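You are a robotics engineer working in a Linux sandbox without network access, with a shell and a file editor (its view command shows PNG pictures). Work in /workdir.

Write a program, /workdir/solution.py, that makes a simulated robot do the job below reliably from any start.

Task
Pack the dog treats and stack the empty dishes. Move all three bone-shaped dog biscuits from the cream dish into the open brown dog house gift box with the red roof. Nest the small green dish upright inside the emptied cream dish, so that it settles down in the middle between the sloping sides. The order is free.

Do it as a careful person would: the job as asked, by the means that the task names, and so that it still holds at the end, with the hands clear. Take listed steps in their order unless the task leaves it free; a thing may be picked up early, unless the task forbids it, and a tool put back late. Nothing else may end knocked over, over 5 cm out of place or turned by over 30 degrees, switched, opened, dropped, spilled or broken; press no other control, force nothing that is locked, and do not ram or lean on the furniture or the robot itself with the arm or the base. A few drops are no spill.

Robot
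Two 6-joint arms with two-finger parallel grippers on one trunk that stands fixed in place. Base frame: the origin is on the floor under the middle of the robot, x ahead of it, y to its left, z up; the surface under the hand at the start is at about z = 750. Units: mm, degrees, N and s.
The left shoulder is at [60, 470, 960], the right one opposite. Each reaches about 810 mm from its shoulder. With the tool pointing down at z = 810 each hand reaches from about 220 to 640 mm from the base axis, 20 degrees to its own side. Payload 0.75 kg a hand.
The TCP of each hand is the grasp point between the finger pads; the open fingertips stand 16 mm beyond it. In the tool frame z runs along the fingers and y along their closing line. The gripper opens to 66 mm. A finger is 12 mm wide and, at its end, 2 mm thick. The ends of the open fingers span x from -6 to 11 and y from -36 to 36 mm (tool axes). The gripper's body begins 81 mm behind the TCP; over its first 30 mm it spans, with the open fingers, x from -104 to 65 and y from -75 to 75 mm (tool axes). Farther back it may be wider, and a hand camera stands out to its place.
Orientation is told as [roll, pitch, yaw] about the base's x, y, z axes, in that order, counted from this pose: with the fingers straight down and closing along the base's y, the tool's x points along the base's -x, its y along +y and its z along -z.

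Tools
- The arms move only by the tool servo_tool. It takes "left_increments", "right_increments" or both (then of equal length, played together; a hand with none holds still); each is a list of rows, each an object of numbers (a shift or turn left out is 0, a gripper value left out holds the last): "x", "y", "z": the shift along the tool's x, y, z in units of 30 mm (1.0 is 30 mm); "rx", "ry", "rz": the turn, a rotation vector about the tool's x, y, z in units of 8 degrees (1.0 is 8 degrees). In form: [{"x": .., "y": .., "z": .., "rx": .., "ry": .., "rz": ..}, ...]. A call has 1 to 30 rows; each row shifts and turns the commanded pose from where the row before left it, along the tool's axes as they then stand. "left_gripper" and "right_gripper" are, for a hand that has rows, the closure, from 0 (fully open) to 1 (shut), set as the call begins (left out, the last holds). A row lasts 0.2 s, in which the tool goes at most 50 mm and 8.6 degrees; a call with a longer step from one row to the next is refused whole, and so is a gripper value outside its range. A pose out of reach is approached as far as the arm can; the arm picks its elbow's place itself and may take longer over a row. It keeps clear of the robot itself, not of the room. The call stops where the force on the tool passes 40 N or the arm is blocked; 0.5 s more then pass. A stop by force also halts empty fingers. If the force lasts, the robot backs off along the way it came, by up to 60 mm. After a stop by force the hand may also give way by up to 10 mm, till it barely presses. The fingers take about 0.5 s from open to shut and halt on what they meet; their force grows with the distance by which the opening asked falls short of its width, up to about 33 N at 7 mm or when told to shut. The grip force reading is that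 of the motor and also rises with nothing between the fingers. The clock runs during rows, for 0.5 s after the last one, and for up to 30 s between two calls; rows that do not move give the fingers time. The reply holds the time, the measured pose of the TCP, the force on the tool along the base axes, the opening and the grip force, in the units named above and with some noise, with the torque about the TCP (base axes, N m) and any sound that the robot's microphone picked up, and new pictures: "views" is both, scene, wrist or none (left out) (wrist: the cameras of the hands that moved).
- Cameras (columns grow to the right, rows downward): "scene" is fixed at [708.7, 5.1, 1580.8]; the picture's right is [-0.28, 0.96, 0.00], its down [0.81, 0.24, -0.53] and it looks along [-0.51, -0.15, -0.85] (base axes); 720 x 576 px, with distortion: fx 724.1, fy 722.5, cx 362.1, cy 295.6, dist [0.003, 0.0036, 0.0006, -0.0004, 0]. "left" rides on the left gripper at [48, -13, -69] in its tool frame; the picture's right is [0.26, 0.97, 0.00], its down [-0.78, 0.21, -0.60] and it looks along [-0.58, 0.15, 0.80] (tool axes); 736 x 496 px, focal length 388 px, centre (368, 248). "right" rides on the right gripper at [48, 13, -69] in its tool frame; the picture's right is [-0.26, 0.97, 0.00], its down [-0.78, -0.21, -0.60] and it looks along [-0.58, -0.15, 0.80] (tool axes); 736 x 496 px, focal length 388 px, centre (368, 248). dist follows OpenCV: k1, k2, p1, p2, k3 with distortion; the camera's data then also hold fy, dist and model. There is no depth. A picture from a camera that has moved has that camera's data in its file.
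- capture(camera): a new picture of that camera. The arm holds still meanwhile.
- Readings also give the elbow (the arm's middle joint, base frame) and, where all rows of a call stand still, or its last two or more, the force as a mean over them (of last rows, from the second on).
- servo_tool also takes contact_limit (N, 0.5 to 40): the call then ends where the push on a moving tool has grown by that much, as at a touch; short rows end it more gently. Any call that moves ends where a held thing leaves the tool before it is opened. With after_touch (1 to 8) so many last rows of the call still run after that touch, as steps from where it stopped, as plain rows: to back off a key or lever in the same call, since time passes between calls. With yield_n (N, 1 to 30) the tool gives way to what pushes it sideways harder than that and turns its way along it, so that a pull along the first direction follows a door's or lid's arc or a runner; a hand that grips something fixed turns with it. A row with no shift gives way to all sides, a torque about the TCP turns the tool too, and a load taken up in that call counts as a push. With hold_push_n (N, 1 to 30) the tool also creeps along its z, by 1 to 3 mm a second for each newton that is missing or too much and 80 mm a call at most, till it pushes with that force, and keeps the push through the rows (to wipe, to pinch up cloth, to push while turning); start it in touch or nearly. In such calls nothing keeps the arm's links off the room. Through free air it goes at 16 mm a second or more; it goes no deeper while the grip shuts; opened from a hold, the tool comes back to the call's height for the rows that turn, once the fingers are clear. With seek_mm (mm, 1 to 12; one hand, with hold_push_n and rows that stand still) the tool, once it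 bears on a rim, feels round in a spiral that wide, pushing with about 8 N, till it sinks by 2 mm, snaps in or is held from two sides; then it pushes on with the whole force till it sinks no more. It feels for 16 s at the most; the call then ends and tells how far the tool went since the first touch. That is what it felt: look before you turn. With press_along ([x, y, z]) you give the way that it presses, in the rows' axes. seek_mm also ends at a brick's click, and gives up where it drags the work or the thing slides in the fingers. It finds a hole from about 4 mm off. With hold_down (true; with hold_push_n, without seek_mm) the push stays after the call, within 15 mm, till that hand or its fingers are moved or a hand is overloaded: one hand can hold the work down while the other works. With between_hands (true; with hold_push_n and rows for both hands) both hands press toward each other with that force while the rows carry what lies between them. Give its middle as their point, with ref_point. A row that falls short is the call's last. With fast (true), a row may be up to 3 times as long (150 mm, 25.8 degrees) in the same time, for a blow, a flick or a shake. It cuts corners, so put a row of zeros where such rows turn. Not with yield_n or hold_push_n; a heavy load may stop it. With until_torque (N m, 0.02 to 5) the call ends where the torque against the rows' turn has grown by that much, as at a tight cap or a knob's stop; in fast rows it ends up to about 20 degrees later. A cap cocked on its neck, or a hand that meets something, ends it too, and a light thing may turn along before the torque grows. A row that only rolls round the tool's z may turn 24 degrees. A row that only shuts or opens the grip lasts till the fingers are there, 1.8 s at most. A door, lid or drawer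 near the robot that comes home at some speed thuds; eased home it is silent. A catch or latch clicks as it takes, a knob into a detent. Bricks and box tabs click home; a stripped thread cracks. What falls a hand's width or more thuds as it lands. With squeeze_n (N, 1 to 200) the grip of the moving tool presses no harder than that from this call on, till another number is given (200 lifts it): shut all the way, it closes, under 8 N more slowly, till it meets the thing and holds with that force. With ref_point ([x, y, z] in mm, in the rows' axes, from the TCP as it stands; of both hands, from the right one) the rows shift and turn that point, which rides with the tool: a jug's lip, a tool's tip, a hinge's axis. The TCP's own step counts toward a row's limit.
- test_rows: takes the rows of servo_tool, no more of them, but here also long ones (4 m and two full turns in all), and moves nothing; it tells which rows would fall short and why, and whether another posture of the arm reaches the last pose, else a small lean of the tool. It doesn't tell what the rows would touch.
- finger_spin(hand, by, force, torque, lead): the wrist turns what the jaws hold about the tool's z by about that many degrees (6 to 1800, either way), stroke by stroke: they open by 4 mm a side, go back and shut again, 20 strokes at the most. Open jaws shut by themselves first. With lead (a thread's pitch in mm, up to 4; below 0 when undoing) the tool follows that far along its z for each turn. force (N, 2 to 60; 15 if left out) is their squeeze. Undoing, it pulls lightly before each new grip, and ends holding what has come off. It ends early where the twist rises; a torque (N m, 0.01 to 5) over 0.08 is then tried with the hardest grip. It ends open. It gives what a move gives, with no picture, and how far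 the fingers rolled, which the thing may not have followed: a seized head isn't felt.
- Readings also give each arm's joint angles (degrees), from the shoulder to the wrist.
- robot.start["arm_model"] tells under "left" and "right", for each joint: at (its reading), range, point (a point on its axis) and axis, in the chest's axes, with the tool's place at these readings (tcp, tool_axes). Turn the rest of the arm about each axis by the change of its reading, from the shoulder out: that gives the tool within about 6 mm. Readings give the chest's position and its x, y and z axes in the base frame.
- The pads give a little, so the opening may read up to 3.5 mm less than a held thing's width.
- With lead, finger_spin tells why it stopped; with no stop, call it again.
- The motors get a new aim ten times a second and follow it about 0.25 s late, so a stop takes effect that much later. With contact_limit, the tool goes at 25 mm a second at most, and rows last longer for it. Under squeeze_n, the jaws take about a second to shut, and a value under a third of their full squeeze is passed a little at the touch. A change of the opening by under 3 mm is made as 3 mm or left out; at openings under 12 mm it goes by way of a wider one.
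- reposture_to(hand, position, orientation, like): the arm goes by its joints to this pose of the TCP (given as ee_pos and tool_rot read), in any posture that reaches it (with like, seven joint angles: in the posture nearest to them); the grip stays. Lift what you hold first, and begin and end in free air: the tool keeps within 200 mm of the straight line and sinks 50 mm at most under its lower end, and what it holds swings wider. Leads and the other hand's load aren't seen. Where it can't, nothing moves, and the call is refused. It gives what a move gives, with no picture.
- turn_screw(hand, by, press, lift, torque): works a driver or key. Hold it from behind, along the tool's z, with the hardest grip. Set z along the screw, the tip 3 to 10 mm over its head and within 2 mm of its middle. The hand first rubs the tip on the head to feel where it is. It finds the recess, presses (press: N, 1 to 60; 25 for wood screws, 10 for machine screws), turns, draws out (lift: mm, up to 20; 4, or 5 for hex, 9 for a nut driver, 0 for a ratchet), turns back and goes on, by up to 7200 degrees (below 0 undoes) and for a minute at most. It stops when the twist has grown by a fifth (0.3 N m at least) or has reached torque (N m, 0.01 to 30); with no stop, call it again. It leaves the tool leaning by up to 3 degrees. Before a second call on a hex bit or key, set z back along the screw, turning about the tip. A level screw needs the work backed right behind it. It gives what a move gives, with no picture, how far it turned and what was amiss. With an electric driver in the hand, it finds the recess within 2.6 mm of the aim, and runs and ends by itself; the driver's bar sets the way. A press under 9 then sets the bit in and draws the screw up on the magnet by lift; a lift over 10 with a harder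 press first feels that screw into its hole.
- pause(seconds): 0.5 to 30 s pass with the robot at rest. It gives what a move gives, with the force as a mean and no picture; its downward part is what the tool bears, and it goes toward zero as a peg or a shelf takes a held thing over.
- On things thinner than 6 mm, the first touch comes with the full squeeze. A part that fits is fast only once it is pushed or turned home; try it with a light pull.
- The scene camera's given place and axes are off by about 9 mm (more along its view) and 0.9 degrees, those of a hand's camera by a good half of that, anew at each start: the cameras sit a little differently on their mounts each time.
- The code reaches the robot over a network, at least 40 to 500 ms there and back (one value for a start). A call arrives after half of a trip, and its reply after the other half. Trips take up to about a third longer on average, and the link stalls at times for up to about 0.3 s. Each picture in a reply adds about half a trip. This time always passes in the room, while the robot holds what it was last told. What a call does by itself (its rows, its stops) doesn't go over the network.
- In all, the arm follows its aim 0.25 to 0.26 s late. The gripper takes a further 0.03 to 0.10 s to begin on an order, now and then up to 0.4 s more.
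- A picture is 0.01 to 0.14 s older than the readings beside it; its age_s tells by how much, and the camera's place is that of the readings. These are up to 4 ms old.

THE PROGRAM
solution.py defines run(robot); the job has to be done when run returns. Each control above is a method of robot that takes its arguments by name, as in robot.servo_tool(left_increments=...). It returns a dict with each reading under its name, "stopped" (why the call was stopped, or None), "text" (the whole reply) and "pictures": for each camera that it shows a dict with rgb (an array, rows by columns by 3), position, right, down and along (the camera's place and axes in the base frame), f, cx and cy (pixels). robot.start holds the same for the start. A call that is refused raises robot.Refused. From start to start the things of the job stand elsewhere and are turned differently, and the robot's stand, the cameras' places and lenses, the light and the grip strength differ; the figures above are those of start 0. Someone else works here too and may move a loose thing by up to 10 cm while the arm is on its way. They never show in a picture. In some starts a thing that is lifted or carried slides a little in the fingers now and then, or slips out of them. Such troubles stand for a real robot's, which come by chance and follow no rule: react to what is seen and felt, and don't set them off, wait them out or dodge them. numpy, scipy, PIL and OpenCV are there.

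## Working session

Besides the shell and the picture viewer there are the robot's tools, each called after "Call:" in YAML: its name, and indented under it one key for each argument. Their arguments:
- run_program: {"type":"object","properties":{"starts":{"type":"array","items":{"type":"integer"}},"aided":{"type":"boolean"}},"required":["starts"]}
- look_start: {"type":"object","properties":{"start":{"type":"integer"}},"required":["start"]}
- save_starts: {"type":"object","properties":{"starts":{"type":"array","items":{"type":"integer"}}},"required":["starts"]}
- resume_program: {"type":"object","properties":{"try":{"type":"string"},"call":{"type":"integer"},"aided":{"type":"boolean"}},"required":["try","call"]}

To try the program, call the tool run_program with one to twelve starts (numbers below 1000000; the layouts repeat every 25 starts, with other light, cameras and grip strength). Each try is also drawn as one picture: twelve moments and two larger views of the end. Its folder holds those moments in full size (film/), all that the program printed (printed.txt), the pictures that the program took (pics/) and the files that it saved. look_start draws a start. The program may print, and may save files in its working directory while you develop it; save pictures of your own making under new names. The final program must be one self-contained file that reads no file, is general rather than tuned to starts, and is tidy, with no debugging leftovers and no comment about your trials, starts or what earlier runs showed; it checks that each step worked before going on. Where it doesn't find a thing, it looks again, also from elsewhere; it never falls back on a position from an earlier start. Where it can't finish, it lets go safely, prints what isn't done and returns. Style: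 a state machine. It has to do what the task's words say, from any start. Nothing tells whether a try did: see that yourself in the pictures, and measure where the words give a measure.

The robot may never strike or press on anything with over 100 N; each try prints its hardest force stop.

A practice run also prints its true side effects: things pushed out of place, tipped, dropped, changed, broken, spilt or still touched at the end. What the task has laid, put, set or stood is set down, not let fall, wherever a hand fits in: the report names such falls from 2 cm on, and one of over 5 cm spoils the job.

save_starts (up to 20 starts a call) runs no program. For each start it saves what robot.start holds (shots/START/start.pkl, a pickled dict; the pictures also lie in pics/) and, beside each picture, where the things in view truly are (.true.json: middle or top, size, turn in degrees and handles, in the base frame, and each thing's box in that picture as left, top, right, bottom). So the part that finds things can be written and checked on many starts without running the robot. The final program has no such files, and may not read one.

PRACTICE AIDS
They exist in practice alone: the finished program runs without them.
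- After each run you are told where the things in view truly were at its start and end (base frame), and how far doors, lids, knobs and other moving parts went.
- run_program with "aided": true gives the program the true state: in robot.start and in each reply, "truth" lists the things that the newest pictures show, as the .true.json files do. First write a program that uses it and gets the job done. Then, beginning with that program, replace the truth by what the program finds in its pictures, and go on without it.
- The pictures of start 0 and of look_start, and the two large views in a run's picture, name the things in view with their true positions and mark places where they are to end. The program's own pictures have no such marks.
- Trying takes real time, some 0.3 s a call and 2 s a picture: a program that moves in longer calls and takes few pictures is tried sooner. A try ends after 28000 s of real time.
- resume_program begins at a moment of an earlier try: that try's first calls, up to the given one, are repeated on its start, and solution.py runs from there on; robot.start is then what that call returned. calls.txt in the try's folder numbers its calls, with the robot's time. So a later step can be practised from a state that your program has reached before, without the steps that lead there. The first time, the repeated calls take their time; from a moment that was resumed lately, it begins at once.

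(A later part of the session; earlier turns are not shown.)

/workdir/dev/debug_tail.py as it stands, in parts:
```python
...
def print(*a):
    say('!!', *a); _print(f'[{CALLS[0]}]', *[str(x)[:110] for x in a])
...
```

```bash
cd /workdir && cat src/48_hand.py src/50_job.py
```

```text
# ---------------------------------------------------------------------------- the hands at work

class Hand(Arm):
    """An arm among the things on the table: it looks at them, closes in on them and holds them."""

    def __init__(self, robot, hand, table):
        super().__init__(robot, hand)
        self.table, self.things = table, table.things
        self.plan = self.way_out = self.gripped = None
        self.setbacks = 0

    # -- getting about

    def travel(self, goal, run_in=0.0, **options):
        """Go over the things to a pose, the last run_in along the fingers."""
        before = self.within_reach(backed(goal, run_in))
        way = np.concatenate([plan_way(self, before, self.table.obstacles()), line_between(before, goal)])
        self.follow(way, 90 if self.load or run_in else 140, **options)

    def park(self):
        if apart(self.pose, self.home) > 20:
            self.travel(self.home)

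    def at_height(self, pose, height):
        """The pose, raised or lowered till the load is that high over the table."""
        bottom = apply(pose @ self.load.pose, self.load.shape.solid)[:, 2].min()
        return shifted(pose, (TABLE_Z + height - bottom) * UP)

    def level_over(self, spot, height, like):
        """The pose, turned about like another, that holds the dish level at a height over a spot."""
        turns = np.arange(-60, 61, 4)
        dishes = frame((*place(spot)[:2], TABLE_Z), turn(z=yaw_of(like @ self.load.pose) + turns))
        low = dishes @ inverse(self.load.pose)
        strain = np.maximum(self.strain(low), self.strain(shifted(low, 45 * UP)))
        gap = gap_to_hand(low, self.opening, self.table.obstacles(CREAM))
        return shifted(low[np.argmin(excess(strain, 12) + 2 * excess(25, gap) + 0.4 * abs(turns))], height * UP)

    def carry_to(self, spot, height, like, **options):
        """Bring the dish to a height, and then level over a spot."""
        start = self.at_height(self.pose, height)
        across = plan_low_way(self, start, self.level_over(spot, height, like), self.table.obstacles(CREAM))
        self.follow(np.concatenate([line_between(self.pose, start), across]), 50, **options)

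    def advance(self, standoff, speed=50, **options):
        """Join the line along which the fingers come to the planned pose, and follow it to a standoff."""
        goal = self.plan.pose
        bend = backed(goal, 0.35 * standoff - 0.65 * place(inverse(goal) @ self.pose)[2])
        self.follow(lines_through(self.pose, bend, backed(goal, standoff)), speed, **options)

    def arrive(self):
        """The last stretch, in two parts so that the second mends the first's error."""
        self.advance(11)
        self.advance(0, 25)
        if length(place(self.pose) - place(self.plan.pose)) > 6.5:
            raise Setback("something is in the way of the fingers")

    def withdraw(self, **options):
        way_out, self.way_out = self.way_out, None
        if way_out is not None:
            self.follow(line_between(self.pose, way_out), 50, **options)

    def close_in(self, thing, relocate, *standoffs):
        """Stop at each standoff before the planned pose, and let the plan follow the thing as seen from there."""
        relative, opening = inverse(thing) @ self.plan.pose, None if self.load else self.plan.opening
        self.travel(backed(self.plan.pose, standoffs[0]), 30, look="wrist", opening=opening)
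        for standoff in standoffs:
            for looks in range(3):
                if length(place(self.pose) - place(backed(self.plan.pose, standoff))) > 6:
                    self.advance(standoff, look="wrist")
                elif looks:
                    break
                thing = relocate(thing)
                self.plan = self.plan._replace(pose=thing @ relative)
                self.way_out = backed(self.plan.pose, standoffs[0])
        return thing

    # -- looking

    def look_at(self, points, like=None, look="wrist"):
        self.travel(plan_look(self, points, self.pose if like is None else like, self.table.obstacles()), look=look)

    def spot(self, shape, near, radius=140):
        """Find the box or a dish in the newest picture and note its pose; gives the sighting, or None."""
        view, table = self.view(), self.table
        tilt = 4.0 if not self.levelled else 10.0 if table.may_lean(shape, near) else 1.5
        found = find(view, shape, place(near), radius, (15, 15, 8, tilt, tilt, 15))
        if not found or found[0].support < 0.6:
            return None
        seen = found[0].pose
        if shape is BOX:
            self.things[BOX], self.levelled = self.level_by(seen), True
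        else:
            self.things[shape] = seen if table.may_lean(shape, seen) else table.standing(view, shape, seen)
        return found[0]

    def inspect(self, shape, like=None):
        """Look at the box or a dish from above, till it is seen whole or where it was expected."""
        table = self.table
        for _ in range(3):
            expected = self.things[shape]
            self.look_at(apply(expected, shape.landmarks), like, look="both")
            seen, scene = self.spot(shape, expected), table.scene(self.reply)
            if seen:
                table.align(scene, shape)
            table.watch(scene, [each for each in self.things if not (seen and each is shape)])
            if seen and (seen.shown > 0.9 or apart(expected, self.things[shape]) < 25):
                return self.things[shape]
            if self.things[shape] is expected:
                break
        table.dismissed.append((shape, self.things.pop(shape)))
        raise Lost(f"the {shape.name} is not where it was expected", expected)

    def see_again(self, shape, tilt=1.5):
        """Note the pose of the box or a dish in a picture taken from close by; False if it isn't there."""
        expected = self.things[shape]
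        seen = find_again(self.view(), shape, expected, (6, 6, 3, tilt, tilt, 3), ring(10, 0, 6))
        if seen is None or differs(shape, expected, seen, 25):
            return False
        self.things[shape] = seen
        return True

    def relocate(self, shape, tilt=1.5):
        if not self.see_again(shape, tilt):
            raise Setback(f"the {shape.name} is no longer where it was")
        return self.things[shape]

    def nest_offset(self):
        """How far the newest picture shows the green dish from the cream dish's middle; inf if it isn't near it."""
        view, cream = self.view(), self.things[CREAM]
        if not self.spot(GREEN, cream, 30):
            return np.inf
        rim = fit(view, Rim(GREEN), self.things[GREEN], (15, 15, 8, 1.5, 1.5, 15), GREEN.REACH)
        return apart(self.table.standing(view, GREEN, rim.pose) if rim.support > 0.6 else self.things[GREEN], cream)

    def relocate_biscuit(self, expected):
        """The pose of a biscuit seen from close by. The dish that it lies in shows how far the hand has drifted."""
        dish, leeway = self.table.dish_under(expected), 22
        before = self.things.get(dish)
        if dish and self.see_again(dish):
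            expected, leeway = shifted(expected, place(self.things[dish]) - place(before)), 8
        found = self.table.find_biscuits(self.view(), place(expected), leeway + 4, height_doubt=4.0)
        found = [BISCUIT.nearest_twin(pose, expected) for pose in found]
        misses = [apart(pose, expected) + 0.2 * abs(turn_between(expected, pose)[2]) for pose in found]
        if min(misses, default=np.inf) > leeway:
            raise Setback("the biscuit is no longer where it was")
        return found[np.argmin(misses)]

    # -- holding

    def grip(self, shape, pose, squeeze):
        self.send(rests=7, opening=0, squeeze_n=squeeze)
        self.load = self.gripped = Load(shape, inverse(self.plan.pose) @ pose)
        self.things.pop(shape, None)

    def let_go(self, opening):
        """Open the fingers. The dish is then taken to stand where it was last held."""
        if self.load.shape is GREEN:
            self.things[GREEN] = upright(*place(self.pose @ self.load.pose)[:2])
        self.load = None
        self.send(rests=4, opening=opening)

    def has_lost_load(self):
        return "left the tool" in (self.reply["stopped"] or "") or self.opening < self.load.shape.LEAST_OPENING

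    def measure_load(self):
        """See how the held thing sits in the fingers, in which it may have slid; False if it isn't seen there."""
        shape, held = self.gripped
        slides = shape.REACH * np.array([[0.8], [-0.8], [1.6], [2.4]]) * axes(self.pose)[:, 2]
        seen = find_again(self.view(with_load=True), shape, self.pose @ held, (4, 4, 4, 7, 7, 7), slides)
        if seen is None or abs(shape.gap_to(apply(inverse(seen) @ self.pose, (PAD_X, 0, TIP_Z - 4)))) > 9:
            return False
        self.load = Load(shape, inverse(self.pose) @ seen)
        return True

    def pinch_depth(self):
        """How far below the held dish's rim the fingertips reach."""
        return GREEN.height - apply(inverse(self.load.pose), (PAD_X, 0, TIP_Z))[2]

    def lower(self, goal):
        """Bring the load straight down to a pose in which it rests."""
        try:
            self.follow(line_between(self.pose, shifted(goal, 10 * UP)), 40)
            self.follow(line_between(self.pose, goal), 20)
        except Setback:
            if self.has_lost_load() or length(place(self.pose) - place(goal)) > 15:
                raise

    def leave_load(self):
        """Open the fingers a little and draw them out."""
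        self.way_out = backed(self.pose, 45)
        self.let_go(self.opening + 8)
        self.withdraw()


# ---------------------------------------------------------------------------- the job

BISCUIT_COUNT, BISCUIT_SQUEEZE, FULL_SQUEEZE = 3, 12, 200
# The green dish is carried low over the table, and lifted just over the cream dish's rim.
CARRY_HEIGHT, CROSSING_HEIGHT = 24.0, CREAM.height + 9
# Fingers that stay farther apart than this hold more than the green dish's wall.
ONE_WALL = 6.0
# Within these offsets the green dish is in the cream dish's middle, and still stands flat and clear of its side.
CENTRED, SEATED = 5.5, 9.0
# Up to this cost a grip has room for the fingers between the two dishes.
EASY_GRIP = 110.0
# A thing is set down by aiming this far below what it is to stand on.
PRESS = 1.5
# Places that the hands look at when something is missing.
SEARCH_PLACES = [upright(x, y) for x in (290, 420, 550) for y in (-320, -190, -60, 70, 200)]


class Job:
    """The state machine. Each state is a method that returns the next state, or None at the end."""

    STEPS_ALLOWED, SETBACKS_ALLOWED, STEPS_TO_GIVE_UP = 160, 16, 10

    def __init__(self, robot):
        self.robot, self.table = robot, Table(robot)
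        self.things = self.table.things
        self.hands = [Hand(robot, hand, self.table) for hand in ("right", "left")]
        self.hand = self.hands[0]
        self.target = self.nest_pose = self.nested = None
        self.packed = self.dish_tries = 0
        self.unsearched, self.giving_up = list(SEARCH_PLACES), False

    def run(self):
        state, steps_left, setbacks = self.begin, self.STEPS_ALLOWED, 0
        while state and steps_left:
            try:
                state = state()
            except (Setback, self.robot.Refused) as setback:
                print(f"Setback: {setback}")
                if isinstance(setback, Lost):
                    self.search_from(setback.last_seen)
                self.hand.setbacks += 1
                state, setbacks = self.recover, setbacks + 1
            steps_left -= 1
            if state and not self.giving_up and (not steps_left or setbacks > self.SETBACKS_ALLOWED):
                state, steps_left, self.giving_up = self.recover, self.STEPS_TO_GIVE_UP, True
        self.report()

    def report(self):
        missing = max(BISCUIT_COUNT - self.packed, len(self.table.biscuits))
        if self.table.biscuits:
            print(f"Not done: {missing} of the biscuits still to be packed.")
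        elif missing:
            print(f"Not confirmed: {missing} of the biscuits not seen to go into the box, and not found outside it.")
        if not self.is_nested():
            print("Not done: the green dish is not nested in the cream dish.")
        elif not missing:
            print("Done: the biscuits are in the box and the green dish is nested in the cream dish.")

    def is_nested(self):
        """Whether the dishes have been seen nested, and not been seen elsewhere since."""
        return self.nested is not None and all(self.things.get(dish) is pose for dish, pose in self.nested.items())

    def search_from(self, pose):
        """Set up a search that begins at the cream dish and then spreads from a pose."""
        self.unsearched = sorted(SEARCH_PLACES, key=lambda other: apart(other, pose))
        if CREAM in self.things:
            self.unsearched.insert(0, self.things[CREAM])

    def use_easiest(self, costs):
        """Take the hand for which a step costs least. One at work is kept on, unless it keeps failing."""
        def dislike(hand):
            at_work = hand is self.hand and hand.levelled
            return costs[hand] + 100 * excess(costs[hand], TOO_COSTLY) + 30 * excess(hand.setbacks, 2) - 15 * at_work

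        easiest, other = sorted(self.hands, key=dislike)
        other.park()
        self.hand = easiest
        return easiest

    # -- finding out what to do

    def begin(self):
        self.table.survey(self.robot.start)
        return self.choose if len(self.things) == 3 and self.table.biscuits else self.survey

    def survey(self):
        """Get the hands out of the way and see what is where."""
        self.hand.park()
        for hand in self.hands:
            hand.park()
        self.table.survey(all_packed=self.packed >= BISCUIT_COUNT)
        return self.choose

    def choose(self):
        if self.giving_up:
            return None
        if self.unsearched and (len(self.things) < 3 or self.packed < BISCUIT_COUNT and not self.table.biscuits):
            return self.search
        if self.table.biscuits and BOX in self.things:
            return self.reach_biscuit
        if any(self.table.dish_under(pose) for pose in self.table.biscuits):
            return None
        if GREEN in self.things and CREAM in self.things and not self.is_nested():
            return self.check_dishes
        return self.survey if apart(self.hand.pose, self.hand.home) > 20 else None

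    def search(self):
        """Look for what is missing at the next place, with the nearer hand's camera."""
        at = self.unsearched.pop(0)
        hand = self.use_easiest({hand: apart(hand.home, at) / 15 for hand in self.hands})
        hand.look_at(place(at) + ring(85, 0, 12), look="both")
        missing = [shape for shape in (BOX, CREAM, GREEN) if shape not in self.things and not hand.spot(shape, at)]
        self.table.watch(self.table.scene(hand.reply), missing)
        self.table.update_biscuits(hand.view(), at, 110)
        return self.choose

    # -- the biscuits

    def plan_packing(self, hand, biscuit):
        pick = plan_pick(hand, biscuit, self.table.obstacles())
        held = inverse(pick.pose) @ biscuit
        return pick, plan_release(hand, self.things[BOX], held, BISCUIT.width_along(held), self.table.obstacles(BOX))

    def reach_biscuit(self):
        table = self.table
        expected = next(filter(table.dish_under, table.biscuits), table.biscuits[0])
        plans = {hand: self.plan_packing(hand, expected) for hand in self.hands}
        hand = self.use_easiest({hand: pick.cost + release.cost for hand, (pick, release) in plans.items()})
        pick, release = plans[hand]
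        if release.cost > TOO_COSTLY:
            raise Setback("the box is out of reach")
        around, dish = expected, table.dish_under(expected)
        if dish:
            table.forget_biscuits(self.things[dish], dish.radius + 20)
        if not hand.levelled:
            hand.inspect(BOX, release.pose)
        if dish:
            around = hand.inspect(dish, pick.pose)
        else:
            hand.look_at(place(expected) + ring(50, 0, 12), pick.pose)
        found = table.update_biscuits(hand.view(), around, 80)
        if not found:
            table.dismissed.append((BISCUIT, expected))
            raise Lost("there is no biscuit where one was expected", expected)

        def plan_for(biscuit):
            others = [apply(other, BISCUIT.solid) for other in found if other is not biscuit]
            return plan_pick(hand, biscuit, np.concatenate([table.obstacles(), *others])), biscuit

        hand.plan, biscuit = min(map(plan_for, found), key=lambda option: option[0].cost)
        if hand.plan.cost > TOO_COSTLY:
            table.dismissed.append((BISCUIT, expected))
            raise Setback("there is no safe grip on the biscuit")
        self.target = hand.close_in(biscuit, hand.relocate_biscuit, 45)
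        table.forget_biscuits(biscuit, 1)
        return self.take_biscuit

    def take_biscuit(self):
        hand = self.hand
        hand.arrive()
        hand.grip(BISCUIT, self.target, BISCUIT_SQUEEZE)
        hand.withdraw(look="wrist")
        if hand.has_lost_load():
            raise Setback("the fingers closed on nothing")
        if not hand.measure_load() and abs(hand.opening - BISCUIT.width_along(hand.load.pose)) > 5:
            return self.put_down
        return self.reach_box

    def find_box(self):
        self.hand.inspect(BOX)
        self.hand.measure_load()
        return self.reach_box

    def reach_box(self):
        hand, held = self.hand, self.hand.load.pose
        hand.plan = plan_release(hand, self.things[BOX], held, hand.opening + 1.5, self.table.obstacles(BOX))
        if hand.plan.cost > TOO_COSTLY:
            return self.put_down

        def relocate(_):
            hand.measure_load()
            if length(apply(hand.load.pose, BISCUIT.solid) - apply(held, BISCUIT.solid)).max() > 4.5:
                raise Setback("the biscuit has slid in the fingers")
            return hand.relocate(BOX)

        over_roof = (BOX.TOP + 12 - lowest(hand.plan.pose, hand.load)) / -hand.plan.pose[2, 2]
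        hand.close_in(self.things[BOX], relocate, np.clip(over_roof, 45, 110), 22)
        return self.release_biscuit

    def release_biscuit(self):
        hand = self.hand
        hand.arrive()
        if hand.has_lost_load():
            raise Setback("the biscuit has slipped out")
        hand.let_go(hand.plan.opening)
        self.search_from(self.things[BOX])
        hand.withdraw(look="wrist")
        strays = self.table.find_biscuits(hand.view(), place(hand.relocate(BOX)), BESIDE_BOX)
        if not all(map(self.table.is_accounted_for, strays)):
            raise Setback("a biscuit lies beside the box")
        self.packed, hand.setbacks = self.packed + 1, 0
        return self.choose if self.table.biscuits and self.packed < BISCUIT_COUNT else self.survey

    # -- the dishes

    def plan_nesting(self, hand):
        nest = upright(*place(self.things[CREAM])[:2], TABLE_Z + CREAM.floor)
        return plan_pinch(hand, self.things[GREEN], nest, self.table.obstacles(GREEN))

    def ready_for_nesting(self, most=np.inf):
        """Take the hand with the easiest grip on the green dish, counting no cost above most; gives its plan."""
        plans = {hand: self.plan_nesting(hand) for hand in self.hands}
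        hand = self.use_easiest({hand: min(pinch.cost, most) for hand, (pinch, _) in plans.items()})
        if not hand.levelled and BOX in self.things:
            hand.inspect(BOX)
        return plans[hand]

    def may_reseat(self):
        """Whether the green dish, which is in the cream dish, is worth another try and leaves room for a finger."""
        return self.dish_tries < 3 and any(self.plan_nesting(hand)[0].cost < EASY_GRIP for hand in self.hands)

    def check_dishes(self):
        """See whether the green dish sits in the middle of the cream dish, or else whether that is empty."""
        _, nest_pose = self.ready_for_nesting(EASY_GRIP)
        hand = self.hand
        cream = hand.inspect(CREAM, nest_pose)
        offset = hand.nest_offset()
        if offset < CENTRED or offset < SEATED and not self.may_reseat():
            self.nested = {dish: self.things[dish] for dish in (GREEN, CREAM)}
            return self.survey
        return self.choose if self.table.update_biscuits(hand.view(), cream, 45) else self.reach_dish

    def reach_dish(self):
        pinch, _ = self.ready_for_nesting()
        hand, self.dish_tries = self.hand, self.dish_tries + 1
        green = hand.inspect(GREEN, pinch.pose)
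        hand.plan, self.nest_pose = self.plan_nesting(hand)
        if hand.plan.cost > TOO_COSTLY:
            raise Setback("there is no safe grip on the green dish")
        tilt = 5.0 if self.table.may_lean(GREEN, green) else 1.5
        self.target = hand.close_in(green, lambda _: hand.relocate(GREEN, tilt), 45)
        return self.take_dish

    def take_dish(self):
        hand = self.hand
        hand.arrive()
        hand.grip(GREEN, self.target, FULL_SQUEEZE)
        if hand.opening > ONE_WALL:
            hand.let_go(hand.plan.opening)
            raise Setback("the fingers have caught more than the green dish's wall")
        if not self.table.may_lean(GREEN, self.target):
            hand.rise += self.table.floor_under(self.target, [CREAM]) - place(self.target)[2]
        hand.way_out = hand.at_height(hand.pose, max(CARRY_HEIGHT, lowest(hand.pose, hand.load) + 8))
        hand.withdraw(look="wrist")
        self.check_dish_grip()
        return self.carry_dish

    def check_dish_grip(self):
        hand = self.hand
        if not hand.measure_load():
            raise Setback("the green dish is not in the fingers")
        if hand.pinch_depth() < 7:
            raise Setback("the green dish has slid too far in the fingers")

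    def carry_dish(self):
        """Bring the green dish up to the side of the cream dish, and see that this still stands there."""
        hand, table, cream = self.hand, self.table, self.things[CREAM]
        goal = hand.level_over(cream, CARRY_HEIGHT, self.nest_pose)
        way = plan_low_way(hand, hand.pose, goal, table.obstacles(CREAM))
        way = way[:np.argmax(apart(way @ hand.load.pose, cream) < GREEN.radius + CREAM.radius + 14)]
        if len(way) < 2:
            return self.centre_dish
        hand.follow(way, 60, look="both")
        self.target = hand.pose @ hand.load.pose
        table.watch(table.scene(hand.reply), (BOX, CREAM))
        self.check_dish_grip()
        return self.centre_dish if self.things[CREAM] is cream else self.carry_dish

    def centre_dish(self):
        """Lift the green dish over the rim and hold it above the middle."""
        hand, table = self.hand, self.table
        for _ in range(3):
            hand.carry_to(self.things[CREAM], CROSSING_HEIGHT, self.nest_pose, look="both")
            if not hand.measure_load():
                raise Setback("the green dish is not in the fingers")
            table.watch(table.scene(hand.reply), [CREAM])
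            self.things[CREAM] = table.standing(hand.view(), CREAM, hand.relocate(CREAM, 0.5))
            if apart(hand.pose @ hand.load.pose, self.things[CREAM]) < 5:
                break
        return self.set_dish

    def set_dish(self):
        """Lower the green dish into the middle, once more if the arm comes to rest beside it, and let go."""
        hand, cream = self.hand, self.things[CREAM]
        hand.way_out = hand.pose
        for _ in range(3):
            hand.lower(hand.level_over(cream, CREAM.floor - PRESS, hand.pose))
            if apart(hand.pose @ hand.load.pose, cream) < 2.5:
                break
        hand.leave_load()
        return self.check_dishes

    # -- after a setback

    def recover(self):
        """Get clear of whatever the hand was at, and go on with what it holds or else from the start."""
        hand = self.hand
        if hand.load and hand.has_lost_load():
            self.search_from(hand.pose)
            self.table.dismissed.clear()
            hand.let_go(hand.opening + 8)
        hand.withdraw()
        if hand.load is None:
            return self.survey
        if hand.load.shape is BISCUIT and BOX in self.things and not self.giving_up:
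            return self.find_box
        return self.put_down

    def put_down(self):
        """Set the load on a free part of the table, near the last place at which it was safe."""
        hand, table = self.hand, self.table
        if hand.load.shape is GREEN:
            spot = table.free_spot(self.target, GREEN.radius)
            if apart(hand.pose @ hand.load.pose, spot) > 10:
                hand.carry_to(spot, CROSSING_HEIGHT, hand.plan.pose)
            goal = hand.level_over(spot, -PRESS, hand.pose)
        else:
            spot = table.free_spot(self.target, BISCUIT.LENGTH)
            goal = hand.at_height(spot @ frame(rotation=DOWN), -PRESS)
            hand.travel(shifted(goal, 40 * UP))
        hand.way_out = hand.pose
        hand.lower(goal)
        hand.leave_load()
        table.dismissed.clear()
        self.search_from(spot)
        return self.survey


def run(robot):
    Job(robot).run()
```

```bash
cd /workdir && cat src/30_arm.py | sed -n 1,188p
```

```text
# ---------------------------------------------------------------------------- the arms

DOWN = np.diag([-1.0, 1.0, -1.0])
FULLY_OPEN = 66.0
Load = namedtuple("Load", "shape pose")


class Linkage:
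    """The kinematics of one arm. Joints: waist, shoulder, elbow, forearm roll, wrist pitch, spin."""

    UPPER_ARM, FOREARM, HAND = np.array([60.0, 0.0, 300.0]), 300.0, 199.7
    FLANGE = np.array([[0.0, 0.0, 1.0], [0.0, 1.0, 0.0], [-1.0, 0.0, 0.0]])

    def __init__(self, shoulder):
        self.shoulder = np.array(shoulder, float)

    def pose(self, joints):
        waist, shoulder, elbow, roll, pitch, spin = joints.T
        upper = turn(z=waist) @ turn(y=shoulder)
        fore = upper @ turn(y=elbow - 90)
        tool = fore @ turn(x=roll) @ turn(y=pitch) @ turn(x=spin) @ self.FLANGE
        wrist = self.shoulder + upper @ self.UPPER_ARM + fore[..., 0] * self.FOREARM
        return frame(wrist + tool[..., 2] * self.HAND, tool)

    def wrist(self, pose):
        """The way from the shoulder to the wrist."""
        return place(backed(pose, self.HAND)) - self.shoulder

    def joints(self, pose):
        def angle_between(first, second, opposite):
            cosine = (first ** 2 + second ** 2 - opposite ** 2) / (2 * first * second)
            return np.degrees(np.arccos(np.clip(cosine, -1, 1)))

        wrist, upper, crank = self.wrist(pose), length(self.UPPER_ARM), bearing(self.UPPER_ARM[::-2])
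        waist, stretch = bearing(wrist), length(wrist)
        shoulder = np.degrees(np.arccos(wrist[..., 2] / stretch)) - angle_between(upper, stretch, self.FOREARM) - crank
        elbow = 180 + crank - angle_between(upper, self.FOREARM, stretch)
        rest = transposed(turn(z=waist) @ turn(y=shoulder + elbow - 90)) @ axes(pose) @ self.FLANGE.T
        roll = np.arctan2(rest[..., 1, 0], -rest[..., 2, 0])
        pitch = np.arccos(np.clip(rest[..., 0, 0], -1, 1))
        spin = np.arctan2(rest[..., 0, 1], rest[..., 0, 2])
        return np.stack([waist, shoulder, elbow, *np.degrees([roll, pitch, spin])], -1)


class Arm:
    """One arm with its camera. Poses are corrected for what the camera has shown of the readings' error."""

    # By how much the command must lead each joint when the joint turns down, and when it turns up.
    LEAD = np.array([[-0.17, -2.0, -0.4, -0.3, -0.35, -0.3], [0.17, 0.45, 0.55, 0.3, 0.2, 0.3]])

    def __init__(self, robot, hand):
        self.robot, self.hand = robot, hand
        self.side = 1.0 if hand == "right" else -1.0
        self.linkage = Linkage((60.0, -470.0 * self.side, 960.0))
        self.home = upright(340.0, -450.0 * self.side, 1060.0) @ frame(rotation=DOWN)
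        self.skew, self.rise, self.levelled = np.eye(3), 0.0, False
        self.lead, self.stretch = self.LEAD.copy(), 585.0
        self.load = self.picture = None
        self.note(robot.start)
        self.aim = self.reading
        self.cast = colour_cast(self.picture)
        self.mount = self.find_mount(self.picture)

    def note(self, reply):
        self.reply = reply
        rotation = Rotation.from_euler("xyz", reply[f"{self.hand}_tool_rot"], degrees=True).as_matrix()
        self.reading = frame(reply[f"{self.hand}_ee_pos"], rotation @ DOWN)
        self.opening = float(reply[f"{self.hand}_opening"])
        self.picture = reply["pictures"].get(self.hand) or self.picture

    def find_mount(self, picture):
        """Where the camera really sits on the hand, from how it sees the fingers."""
        given = inverse(self.reading) @ camera_pose(picture)
        seen = fit(View(picture, given, self.cast), Fingers(self.opening), frame(), (4, 4, 4, 0.3, 0.3, 0.3), 10.0)
        return inverse(seen.pose) @ given if seen.support > 0.4 else given

    # -- readings and true poses

    def skew_at(self, pose):
        waist = turn(z=bearing(self.linkage.wrist(pose)))
        return waist @ self.skew @ transposed(waist)

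    def true(self, reading):
        return frame(place(reading) + self.rise * UP, self.skew_at(reading) @ axes(reading))

    def as_read(self, pose):
        return frame(place(pose) - self.rise * UP, transposed(self.skew_at(pose)) @ axes(pose))

    @property
    def pose(self):
        return self.true(self.reading)

    def level_by(self, seen):
        """Correct the hand's pose so that a thing seen from it stands on the table; gives the thing's pose."""
        before = self.pose
        levelling, waist = turn(z=yaw_of(seen)) @ axes(seen).T, turn(z=bearing(self.linkage.wrist(self.reading)))
        self.skew = waist.T @ levelling @ waist @ self.skew
        self.rise += TABLE_Z - place(self.pose @ inverse(before) @ seen)[2]
        return self.pose @ inverse(before) @ seen

    def strain(self, poses):
        """How awkward poses are for the arm: 0 is easy, and above 30 they are to be avoided."""
        readings = self.as_read(poses)
        stretch, joints = length(self.linkage.wrist(readings)), self.linkage.joints(readings)
        _, shoulder, elbow, roll, pitch, spin = joints.T
        return (0.3 * excess(stretch, self.stretch - 20) + 3 * excess(stretch, self.stretch)
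                + 0.25 * excess(45, pitch) + 6 * excess(17, pitch) + 4 * excess(pitch, 115)
                + 0.1 * excess(abs(roll), 60) + 4 * excess(abs(roll), 120) + 6 * excess(abs(spin), 160)
                + 0.3 * excess(abs(spin), 130)
                + 4 * excess(elbow, 160) + 4 * excess(shoulder, 65))

    def wrist_travel(self, poses, start):
        """How far the wrist's joints turn on the way from a start to each pose."""
        ends, start = (self.linkage.joints(self.as_read(each)) for each in (poses, start))
        return abs(ends - start)[..., 3:].sum(axis=-1)

    def within_reach(self, pose):
        """The pose, drawn level toward the shoulder as far as the arm's length asks."""
        wrist = self.linkage.wrist(self.as_read(pose))
        room = np.sqrt(self.stretch ** 2 - wrist[2] ** 2)
        return shifted(pose, -excess(length(wrist[:2]), room) * unit(wrist * (1, 1, 0)))

    # -- moving

    def joint_way(self, first, second, count=30):
        ends = self.linkage.joints(self.as_read(np.array([first, second])))
        return self.true(self.linkage.pose(np.linspace(*ends, count)))

    def follow(self, way, speed, **options):
        """Go along a way of poses, with the command leading each joint by its friction."""
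        readings = self.as_read(way)
        effort = np.maximum(length(np.diff(place(readings), axis=0)) / (0.2 * speed),
                            length(turn_between(readings[:-1], readings[1:])) / min(0.06 * speed, 7.0))
        effort = np.r_[0, np.cumsum(effort + 1e-6)]
        part = np.linspace(0, 1, int(1.2 * effort[-1]) + 2)[1:]
        part = (part - 0.08 * np.sin(2 * np.pi * part)) * effort[-1]
        joints = np.stack([np.interp(part, effort, each) for each in self.linkage.joints(readings).T], 1)
        held = self.linkage.joints(self.reading)
        lead, sense, commands = self.linkage.joints(self.aim) - held, np.zeros(6), []
        for row in joints:
            turning = abs(row - held) > 0.08
            sense[turning], held[turning] = np.sign(row - held)[turning], row[turning]
            lead[turning] = np.where(sense > 0, self.lead[1], self.lead[0])[turning]
            commands.append(held + lead)
        self.send(self.linkage.pose(np.array(commands)), **options)
        shortfall = np.clip(held - self.linkage.joints(self.reading), -0.6, 0.6)
        self.lead += 0.5 * shortfall * (np.array([[-1], [1]]) == sense)

    def send(self, aims=(), rests=0, opening=None, look=None, **options):
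        """Command a series of poses and then some rows of rest; look names the pictures wanted at the end."""
        rows, ends = [], []
        for aim in aims:
            last = ends[-1] if ends else self.aim
            count = 2 + int(max(length(place(aim) - place(last)) / 48, length(turn_between(last, aim)) / 8.3))
            steps = line_between(last, aim, count)
            for before, after in zip(steps, steps[1:]):
                shift, spin = place(inverse(before) @ after) / 30, turn_between(before, after) / 8
                rows.append(dict(zip(("x", "y", "z", "rx", "ry", "rz"), map(float, (*shift, *spin)))))
                ends.append(after)
        rests = max(rests, 1 if look else 0)
        rows, ends = rows + [{}] * rests, ends + [ends[-1] if ends else self.aim] * rests
        if opening is not None:
            options[f"{self.hand}_gripper"] = float(np.clip(1 - opening / FULLY_OPEN, 0, 1))
        for first in range(0, len(rows), 30):
            last = min(first + 30, len(rows))
            views = look if look and last == len(rows) else "none"
            self.note(self.robot.servo_tool(**{f"{self.hand}_increments": rows[first:last]}, views=views, **options))
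            self.aim = ends[last - 1]
            if self.reply["stopped"] or "out of reach" in self.reply["text"]:
                self.halt(self.reply["stopped"] or "out of reach")

    def halt(self, reason):
        """Take note of a stop. Friction reads as force on an outstretched arm, which then keeps shorter."""
        self.aim = self.reading
        if "force" in reason and length(self.linkage.wrist(self.reading)) > self.stretch - 30:
            self.stretch = max(self.stretch - 12, 545.0)
        raise Setback(f"the {self.hand} arm stopped: {reason}")

    def view(self, with_load=False):
        """The newest picture of the hand's camera, without the fingers and, as a rule, what they hold."""
        view = View(self.picture, self.pose @ self.mount, self.cast)
        for finger in Fingers(self.opening + (2.0 if self.load else 0.0)).both:
            view.hide(apply(self.pose, finger))
        if self.load and not with_load:
            view.hide(apply(self.pose @ self.load.pose, self.load.shape.corners), border=8)
        return view
```

```bash
cd /workdir && cat dev/mont.py dev/util.py dev/t_cream.py dev/sets.py dev/debug_tail.py | cut -c1-200; ls runs/027_start618 runs/027_start618/pics | grep -v png | head -12; cat runs/027_start618/pics/003_right.json; echo; cat runs/027_start618/printed.txt
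```

```text
import sys,cv2,numpy as np
def mont(ims,cols=3,scale=1.0,out='/tmp/a.png',labels=None):
    ims=[cv2.resize(i,None,fx=scale,fy=scale,interpolation=cv2.INTER_AREA if scale<1 else cv2.INTER_CUBIC) if scale!=1 else i.copy() for i in ims]
    h=max(i.shape[0] for i in ims);w=max(i.shape[1] for i in ims)
    rows=(len(ims)+cols-1)//cols
    m=np.zeros((rows*h,cols*w,3),np.uint8)
    for k,i in enumerate(ims):
        i=np.ascontiguousarray(i)
        if labels: cv2.putText(i,str(labels[k]),(4,16),0,0.55,(0,255,255),2)
        m[k//cols*h:k//cols*h+i.shape[0],k%cols*w:k%cols*w+i.shape[1]]=i
    cv2.imwrite(out,m)
if __name__=='__main__':
    cols=int(sys.argv[1]);sc=float(sys.argv[2]);fs=sys.argv[3:]
    mont([cv2.imread(f) for f in fs],cols,sc,labels=[f.split('/')[-1][:-4] for f in fs])
import sys; sys.path.insert(0,'/workdir/dev')
import pickle,numpy as np,cv2,json
from mont import mont
from exp_base import rpy2R,R2rpy,rv,vec,R0
def proj(c,P):
    d=np.asarray(P,float)-c['position'];z=d@c['along']
    return np.stack([c['f']*(d@c['right'])/z+c['cx'],c.get('fy',c['f'])*(d@c['down'])/z+c['cy']],-1)
def poly(im,uv,col=(0,255,0),closed=False,S=1):
    cv2.polylines(im,[np.round((np.asarray(uv)*S+(S-1)/2)*16).astype(np.int32)],closed,col,1,cv2.LINE_AA,4)
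def circ(c,r,n=60):
    a=np.linspace(0,2*np.pi,n);return np.stack([c[0]+r*np.cos(a),c[1]+r*np.sin(a),c[2]+0*a],1)
"""all logged cream searches again: found / missed / false"""
from dev.show import *
from dev.sets import truth_by_call
res={0:[],1:[],2:[]}
for run in sorted(sum((glob.glob(f'runs/{p}*') for p in sys.argv[1:]),[])):
    L=[l for l in pickle.load(open(run+'/log.pkl','rb')) if l['kind']=='fit' and l['name']=='CREAM'];P=pics(run);T=truth_by_call(run)
    for key in dict.fromkeys(l['key'] for l in L):
        ls=[l for l in L if l['key']==key];l=ls[0]
        cs=[c for c in T if c<=l['call']+1 and 'treat dis' in T[c]]
        if not cs: continue
        t=upright(*T[max(cs)]['treat dis'][0][:2]);v=view_of(l,P[key])
        old=max([x['support'] for x in ls if apart(x['pose'],t)<30],default=0)
        if l['spread'][0]==6:
            p=find_again(v,CREAM,l['guess'],l['spread'],ring(10,0,6));f=[] if p is None else [fit(v,CREAM,p,l['spread'],2)];k=2
        else: f=find(v,CREAM,WORK_MIDDLE if l['scene'] else place(l['guess']),WORK_RADIUS if l['scene'] else 140,l['spread']);k=int(l['scene'])
        good=[x for x in f if apart(x.pose,t)<30];bad=[x for x in f if apart(x.pose,t)>=30]
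        res[k].append((old,good[0].support if good else 0))
        if bad or (not good and old>.7): print(run[5:],l['call'],k,'old',round(old,2),'new',[round(x.support,2) for x in good],'false',[(place(x.pose)[:2].round().tolist(),round(x.support,2)) for x in
for k,r in res.items():
    r=np.array(r)*100;ok=r[:,0]>70;print(k,len(r),'old',np.percentile(r[ok,0],[0,2,10,50]),'new',np.percentile(r[ok,1],[0,2,10,50]),'gained',((r[:,0]<50)&(r[:,1]>50)).sum())
"""collect logged close-up fits"""
from dev.show import *
import re
def truth_by_call(run):
    out={};cur={}
    for l in open(run+'/log.txt'):
        if l.startswith('   truth'): cur={**cur,**eval(l[9:])}
        m=re.match(r'\[(\d+)\]',l)
        if m: out[int(m[1])]=dict(cur)
    return out
def collect(prefixes,pred):
    rows=[]
    for pre in prefixes:
        for run in sorted(glob.glob(f'runs/{pre}*')):
            L=[l for l in pickle.load(open(run+'/log.pkl','rb')) if l['kind']=='fit' and not l['scene'] and pred(l)]
            if not L: continue
            P=pics(run);T=truth_by_call(run)
            for c in sorted({l['call'] for l in L}):
                ls=[l for l in L if l['call']==c];b=max(ls,key=lambda l:l['support']*np.sqrt(l['shown']))
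                rows.append(dict(b,guess=ls[0]['guess'],run=run[5:],file=P[b['key']],truth=T.get(c,{})))
    return rows
if __name__=='__main__':
    pre=sys.argv[1:]
    S=dict(held=collect(pre,lambda l:l['name']=='GREEN' and l['spread'][3]==7),near=collect(pre,lambda l:l['name']=='GREEN' and l['spread'][0]==6),
           cream=collect(pre,lambda l:l['name']=='CREAM' and l['spread'][0]==6),hover=collect(pre,lambda l:l['name']=='BISCUIT' and l['spread'][2]==4 and l['spread'][0]==5))
    pickle.dump(S,open('/tmp/sets.pkl','wb'));print({k:len(v) for k,v in S.items()})


# ---- development logging
import pickle, time, traceback
np.set_printoptions(precision=1, suppress=True, linewidth=200)
LOG = []; TXT = []; CALLS = [0]; CUR = {}
_print = print
def say(*a): TXT.append(' '.join(str(x) for x in a))
def print(*a):
    say('!!', *a); _print(f'[{CALLS[0]}]', *[str(x)[:110] for x in a])
class Spy:
    def __init__(s, r): s.r = r; s.start = r.start; s.Refused = r.Refused; s.last = {}
    def __getattr__(s, n):
        def call(**k):
            o = getattr(s.r, n)(**k); CALLS[0] += 1
            t = o['text'].lower()
            if o['stopped'] or 'sound' in t or 'thud' in t: say('   TEXT', o['stopped'], [l for l in o['text'].split('\n') if 'sound' in l.lower() or 'thud' in l])
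            if o.get('truth'):
                now = {}
                for t in o['truth']:
                    if t['name'] in ('dog biscuit', 'dog house gift box', 'bead dish', 'treat dish'): now.setdefault(t['name'][:9], []).append((*t['centre'], t.get('yaw'), t.get('tilt')))
                new = {k: v for k, v in now.items() if s.last.get(k) != v}; s.last.update(now)
                if new: say('   truth', new)
            return o
        return call
def _state(name):
    f = getattr(Job, name)
    def g(s): say('##', name); return f(s)
    setattr(Job, name, g)
for _n in 'begin survey search reach_biscuit take_biscuit find_box reach_box release_biscuit check_dishes reach_dish take_dish carry_dish centre_dish set_dish recover put_down'.split():
    if hasattr(Job, _n): _state(_n)
_follow = Arm.follow
def follow(s, way, speed, **k):
    q0 = s.linkage.joints(s.reading)
    try: _follow(s, way, speed, **k)
    finally:
        q = s.linkage.joints(s.reading)
        say(f'[{CALLS[0]}] t={s.reply["time_s"]:.0f} {s.hand[0]} to', place(way[-1]), 'err', place(s.pose) - place(way[-1]), 'rot', length(turn_between(s.pose, way[-1])).round(1), 'q', q.round(), 'F',
        LOG.append(dict(kind='move', call=CALLS[0], hand=s.hand, way=s.linkage.joints(s.as_read(way)), q0=q0, q=q, aim=s.linkage.joints(s.aim), stopped=s.reply['stopped'], load=s.load and s.load.shape
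Arm.follow = follow
_view = View.__init__
def vinit(s, picture, pose, cast):
    _view(s, picture, pose, cast); s.key = (int(np.asarray(picture['rgb'])[::7, ::7].astype(np.int64).sum())); s.cast = cast; s.call = CALLS[0]; s.scene = picture['rgb'].shape[0] > 520
View.__init__ = vinit
_fit = fit
NAMES = {BOX: 'BOX', CREAM: 'CREAM', GREEN: 'GREEN', BISCUIT: 'BISCUIT'}
FREE = {}
def fit(view, shape, guess, spread, reach):
    r = _fit(view, shape, guess, spread, reach)
    if shape in NAMES:
        free = None if view.scene else FREE.setdefault((view.key, int(view.free.sum())), np.packbits(view.free))
        LOG.append(dict(kind='fit', key=view.key, call=view.call, scene=view.scene, cast=view.cast, view=view.pose.copy(), name=NAMES[shape], guess=guess, pose=r.pose, support=r.support, shown=r.shown
    return r
def _tell(tag, shape, r, guess=None):
    say(f'      {tag} {NAMES[shape]} {place(r.pose)}', '' if guess is None else f'd {place(r.pose) - place(guess)}', f'yaw {yaw_of(r.pose):.1f} tilt {tilt_of(r.pose):.1f} sup {r.support:.2f} shown {r.
_distinct = distinct
def distinct(view, shape, sightings):
    k = _distinct(view, shape, sightings)
    if not view.scene or shape is BISCUIT:
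        for r in k: _tell('scene' if view.scene else 'found', shape, r)
        if not k and sightings: _tell('NONE; best', shape, max(sightings, key=merit))
    return k
_again = find_again
def find_again(view, shape, expected, spread, shifts):
    n = len(LOG); p = _again(view, shape, expected, spread, shifts)
    b = max((Sighting(l['pose'], l['support'], l['shown']) for l in LOG[n:]), key=merit)
    _tell(('again' if p is not None else 'AGAIN FAILED') + f' x{len(LOG) - n}', shape, b, expected); return p
_level = Arm.level_by
def level_by(s, seen):
    r = _level(s, seen); say('      level: skew', Rotation.from_matrix(s.skew).as_rotvec(degrees=True), 'rise', round(s.rise, 1), '->', place(r)); return r
Arm.level_by = level_by
_ml = Hand.measure_load
def ml(s):
    r = _ml(s); say('      load', r, place(s.load.pose), 'z', axes(s.load.pose)[:, 2] * 57.3, f'depth {s.pinch_depth():.1f}' if s.load.shape is GREEN else ''); return r
Hand.measure_load = ml
_ci = Hand.close_in
def ci(s, thing, rel, *so):
    say(f'   plan cost {s.plan.cost:.0f} at', place(s.plan.pose), 'lean', round(180 - tilt_of(s.plan.pose)), 'opening', round(s.plan.opening), 'standoffs', np.array(so)); return _ci(s, thing, rel, *so
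Hand.close_in = ci
_watch = Table.watch
def watch(s, view, shapes):
    before = dict(s.things); _watch(s, view, shapes)
    for k, p in s.things.items():
        if before.get(k) is not p: say('      watch', NAMES[k], place(p), f'{yaw_of(p):.0f}', 'was', place(before[k]) if k in before else None)
Table.watch = watch
def dump():
    pickle.dump(LOG, open('log.pkl', 'wb')); open('log.txt', 'w').write('\n'.join(TXT) + '\n')
def run(robot):
    t0 = time.time()
    try:
        CUR['job'] = Job(Spy(robot)); CUR['job'].run()
    except Exception:
        say(traceback.format_exc()); _print(traceback.format_exc()[-900:])
    _print('calls', CALLS[0], 'real s', round(time.time() - t0), 'cpu s', round(time.process_time()))
    dump()
runs/027_start618:
calls.txt
film
pics
printed.txt
solution.py

runs/027_start618/pics:
000_left.json
000_right.json
000_scene.json
003_right.json
{"position": [395.9, 29.6, 1016.3], "right": [0.8728, 0.3928, 0.2897], "down": [0.2603, -0.8768, 0.4044], "along": [0.4129, -0.2775, -0.8675], "f": 388.1, "cx": 368.0, "cy": 248.0, "age_s": 0.032}
Setback: the cream dish is not where it was expected
Setback: the cream dish is not where it was expected
Setback: the cream dish is not where it was expected
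Setback: the cream dish is not where it was expected
Setback: the cream dish is not where it was expected
Not done: the green dish is not nested in the cream dish.
```

```bash
cd /workdir && python3 dev/mont.py 3 0.6 runs/027_start618/pics/{006_right,030_right,035_right,120_right,121_right,140_right,141_right,156_right,157_right}.png; cat dev/show.py | cut -c1-220
```

```text
"""python3 -m dev.show RUN cols scale call[s|w] ... : pictures with the best logged fits"""
from dev.lib import *
import os
SH=dict(BOX=BOX,CREAM=CREAM,GREEN=GREEN,BISCUIT=BISCUIT)
def pics(run):
    out={}
    for f in sorted(glob.glob(f'{run}/pics/*.png')):
        out[int(cv2.imread(f)[::7,::7].astype(np.int64).sum())]=f
    return out
def view_of(l,f):
    v=View(load(f),l['view'],l['cast']);v.cast=l['cast']
    if l['free'] is not None: v.free=np.unpackbits(l['free'])[:v.free.size].reshape(v.free.shape)
    return v
if __name__=='__main__':
    run=glob.glob(f'runs/{sys.argv[1]}*')[0];L=[l for l in pickle.load(open(run+'/log.pkl','rb')) if l['kind']=='fit'];P=pics(run);ims=[];labs=[]
    for a in sys.argv[4:]:
        sc=a.endswith('s');n=int(a.rstrip('s'));ls=[l for l in L if l['call']==n and l['scene']==sc]
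        if not ls: print('none',a);continue
        f=P[ls[0]['key']];im=cv2.imread(f)
        for name in SH:
            k=sorted([l for l in ls if l['name']==name],key=lambda l:-l['support'])[:3 if name=='BISCUIT' else 1]
            for l in k: overlay(im,view_of(l,f),SH[name],l['pose'],(0,255,0) if l['support']>.6 else (255,0,255))
        ims.append(im);labs.append(f'{a} {os.path.basename(f)}')
    mont(ims,int(sys.argv[2]),float(sys.argv[3]),labels=labs)
```

View /tmp/a.png

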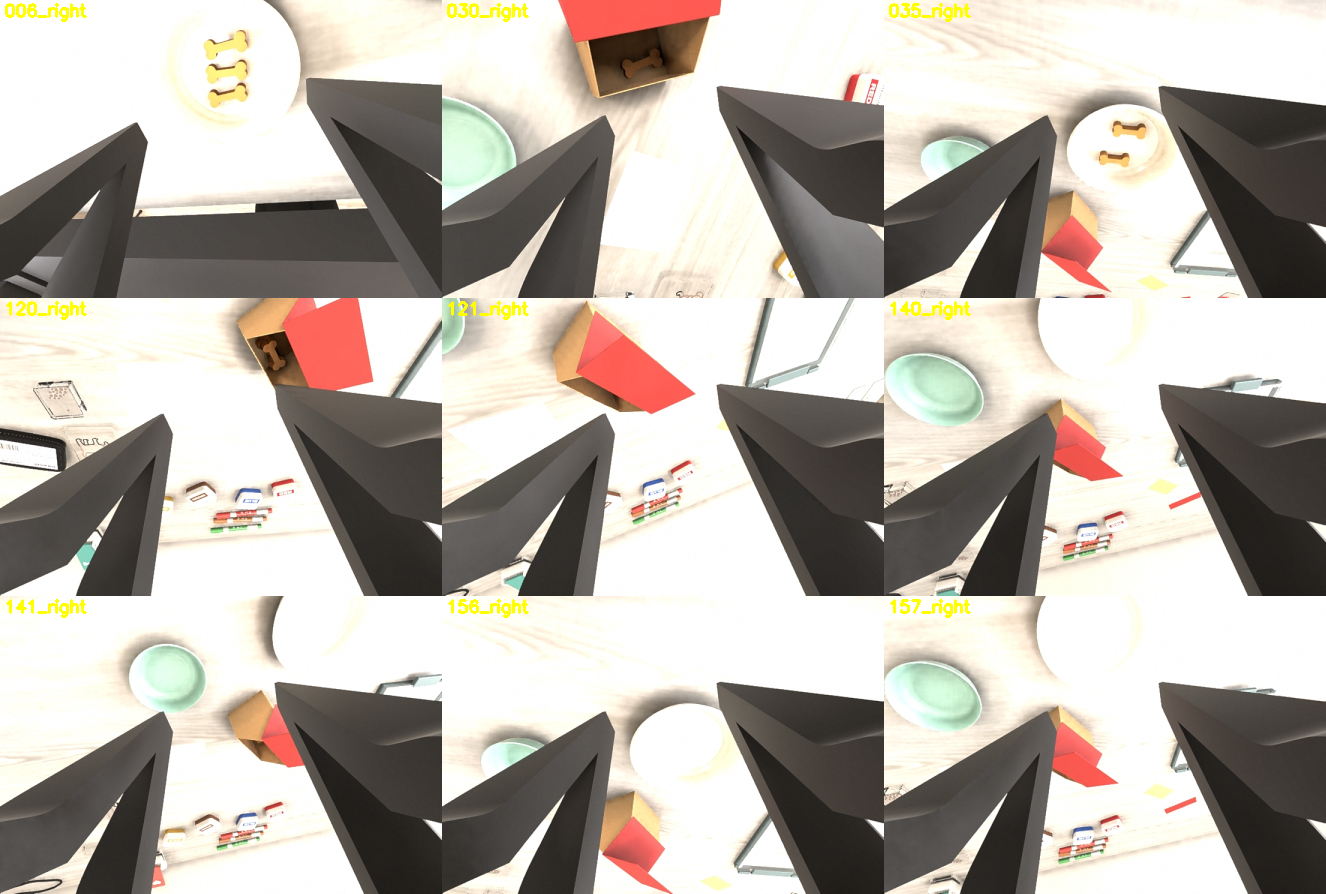

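```bash
cd /workdir && ls runs/027_start622/pics | grep png | tr '\n' ' '; echo; cat dev/lib.py | cut -c1-220; python3 - <<'E'
import glob,cv2,numpy as np
for r in sorted(glob.glob('runs/02[2367]_*')):
    o=[]
    for cam in ('right','left','scene'):
        fs=sorted(glob.glob(f'{r}/pics/*_{cam}.png'))[:8]
        o.append(np.mean([(cv2.imread(f).min(axis=2)>=250).mean() for f in fs]))
    print(r[5:],np.round(o,2),end=' | ')
E
```

```text
000_left.png 000_right.png 000_scene.png 003_left.png 003_scene.png 004_left.png 004_scene.png 005_left.png 010_left.png 012_left.png 014_left.png 019_left.png 020_left.png 020_scene.png 021_left.png 027_left.png 030_left.png 031_left.png 036_left.png 038_left.png 038_scene.png 039_left.png 045_left.png 048_left.png 049_left.png 054_left.png 057_scene.png 058_left.png 058_scene.png 059_left.png 059_scene.png 060_left.png 065_left.png 066_left.png 066_scene.png 067_left.png 067_scene.png 078_scene.png 079_left.png 079_scene.png 080_left.png 080_scene.png 081_left.png 086_left.png 087_left.png 087_scene.png 088_left.png 088_scene.png 097_scene.png 098_left.png 098_scene.png 099_left.png 099_scene.png 100_left.png 104_left.png 105_left.png 105_scene.png 106_left.png 106_scene.png 115_scene.png 116_right.png 116_scene.png 117_right.png 117_scene.png 118_right.png 118_scene.png 119_right.png 123_right.png 124_right.png 124_scene.png 129_right.png 129_scene.png 132_scene.png 
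import glob,json,pickle,sys,time
sys.path.insert(0,'/workdir/dev')
from mont import mont
for _f in sorted(glob.glob('/workdir/src/*.py')): exec(compile(open(_f).read(),_f,'exec'))
np.set_printoptions(precision=1,suppress=True,linewidth=200)
def load(f):
    c=json.load(open(f[:-4]+'.json'));c={k:np.array(v) if isinstance(v,list) else v for k,v in c.items()}
    c['rgb']=cv2.imread(f)[...,::-1].copy();return c
def truth(s):
    T=json.load(open(f'/workdir/shots/{s%25}/pics/000_scene.true.json'))['things'];o={}
    for t in T: o.setdefault(t['name'],[]).append(t)
    r=o['gift box roof'][0];b=o['dog house gift box'][0];c=o['treat dish'][0];g=o['bead dish'][0]
    return dict(box=upright(*r['pivot'][:2],750,b['yaw']),cream=upright(*c['centre'][:2],750,c['yaw']),green=upright(*g['centre'][:2],750,g['yaw']),bis=[upright(*t['centre'][:2],761.2,t['yaw']) for t in o['dog biscuit']]
def draw(im,uv,col=(0,255,0),S=1):
    for p in uv: cv2.circle(im,tuple(np.round((np.clip(p,-5000,5000)*S+(S-1)/2)*8).astype(int).tolist()),7,col,-1,cv2.LINE_AA,3)
def overlay(im,v,shape,pose,col=(0,255,0),S=1):
    uv=v.project(apply(pose,shape.outline(v,pose)[0]));draw(im,uv[v.shows(uv)],col,S)
wrap=lambda a,p=360:(a+p/2)%p-p/2
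022_start500 [0. 0. 0.] | 022_start501 [0. 0. 0.] | 022_start502 [0. 0. 0.] | 022_start503 [0. 0. 0.] | 022_start504 [0. 0. 0.] | 022_start505 [0. 0. 0.] | 022_start506 [0. 0. 0.] | 022_start507 [0. 0. 0.] | 022_start508 [0. 0. 0.] | 022_start509 [0. 0. 0.] | 022_start510 [0.01 0.   0.01] | 022_start511 [0. 0. 0.] | 023_start512 [0. 0. 0.] | 023_start513 [0. 0. 0.] | 023_start514 [0.01 0.01 0.  ] | 023_start515 [0. 0. 0.] | 023_start516 [0. 0. 0.] | 023_start517 [0.01 0.   0.  ] | 023_start518 [0.   0.   0.01] | 023_start519 [0.   0.02 0.02] | 023_start520 [0.01 0.   0.  ] | 023_start521 [0. 0. 0.] | 023_start522 [0. 0. 0.] | 023_start523 [0. 0. 0.] | 026_start600 [0. 0. 0.] | 026_start601 [0. 0. 0.] | 026_start602 [0.01 0.   0.01] | 026_start603 [0.04 0.   0.02] | 026_start604 [0. 0. 0.] | 026_start605 [0. 0. 0.] | 026_start606 [0.   0.   0.02] | 026_start607 [0. 0. 0.] | 026_start608 [0. 0. 0.] | 026_start609 [0.01 0.   0.  ] | 026_start610 [0.03 0.   0.  ] | 026_start624 [0. 0. 0.] | 027_start611 [0. 0. 0.] | 027_start612 [0. 0. 0.] | 027_start613 [0. 0. 0.] | 027_start614 [0. 0. 0.] | 027_start615 [0. 0. 0.] | 027_start616 [0. 0. 0.] | 027_start617 [0.   0.08 0.  ] | 027_start618 [0.3 0.  0. ] | 027_start619 [0. 0. 0.] | 027_start620 [0. 0. 0.] | 027_start621 [0. 0. 0.] | 027_start622 [0.03 0.   0.  ] | 
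```

```bash
cd /workdir && python3 dev/mont.py 3 0.6 runs/027_start618/pics/{134_left,146_left,150_left}.png runs/027_start622/pics/{058_left,065_left,066_left,067_left,088_left,124_right}.png
```

```text
(no output)
```

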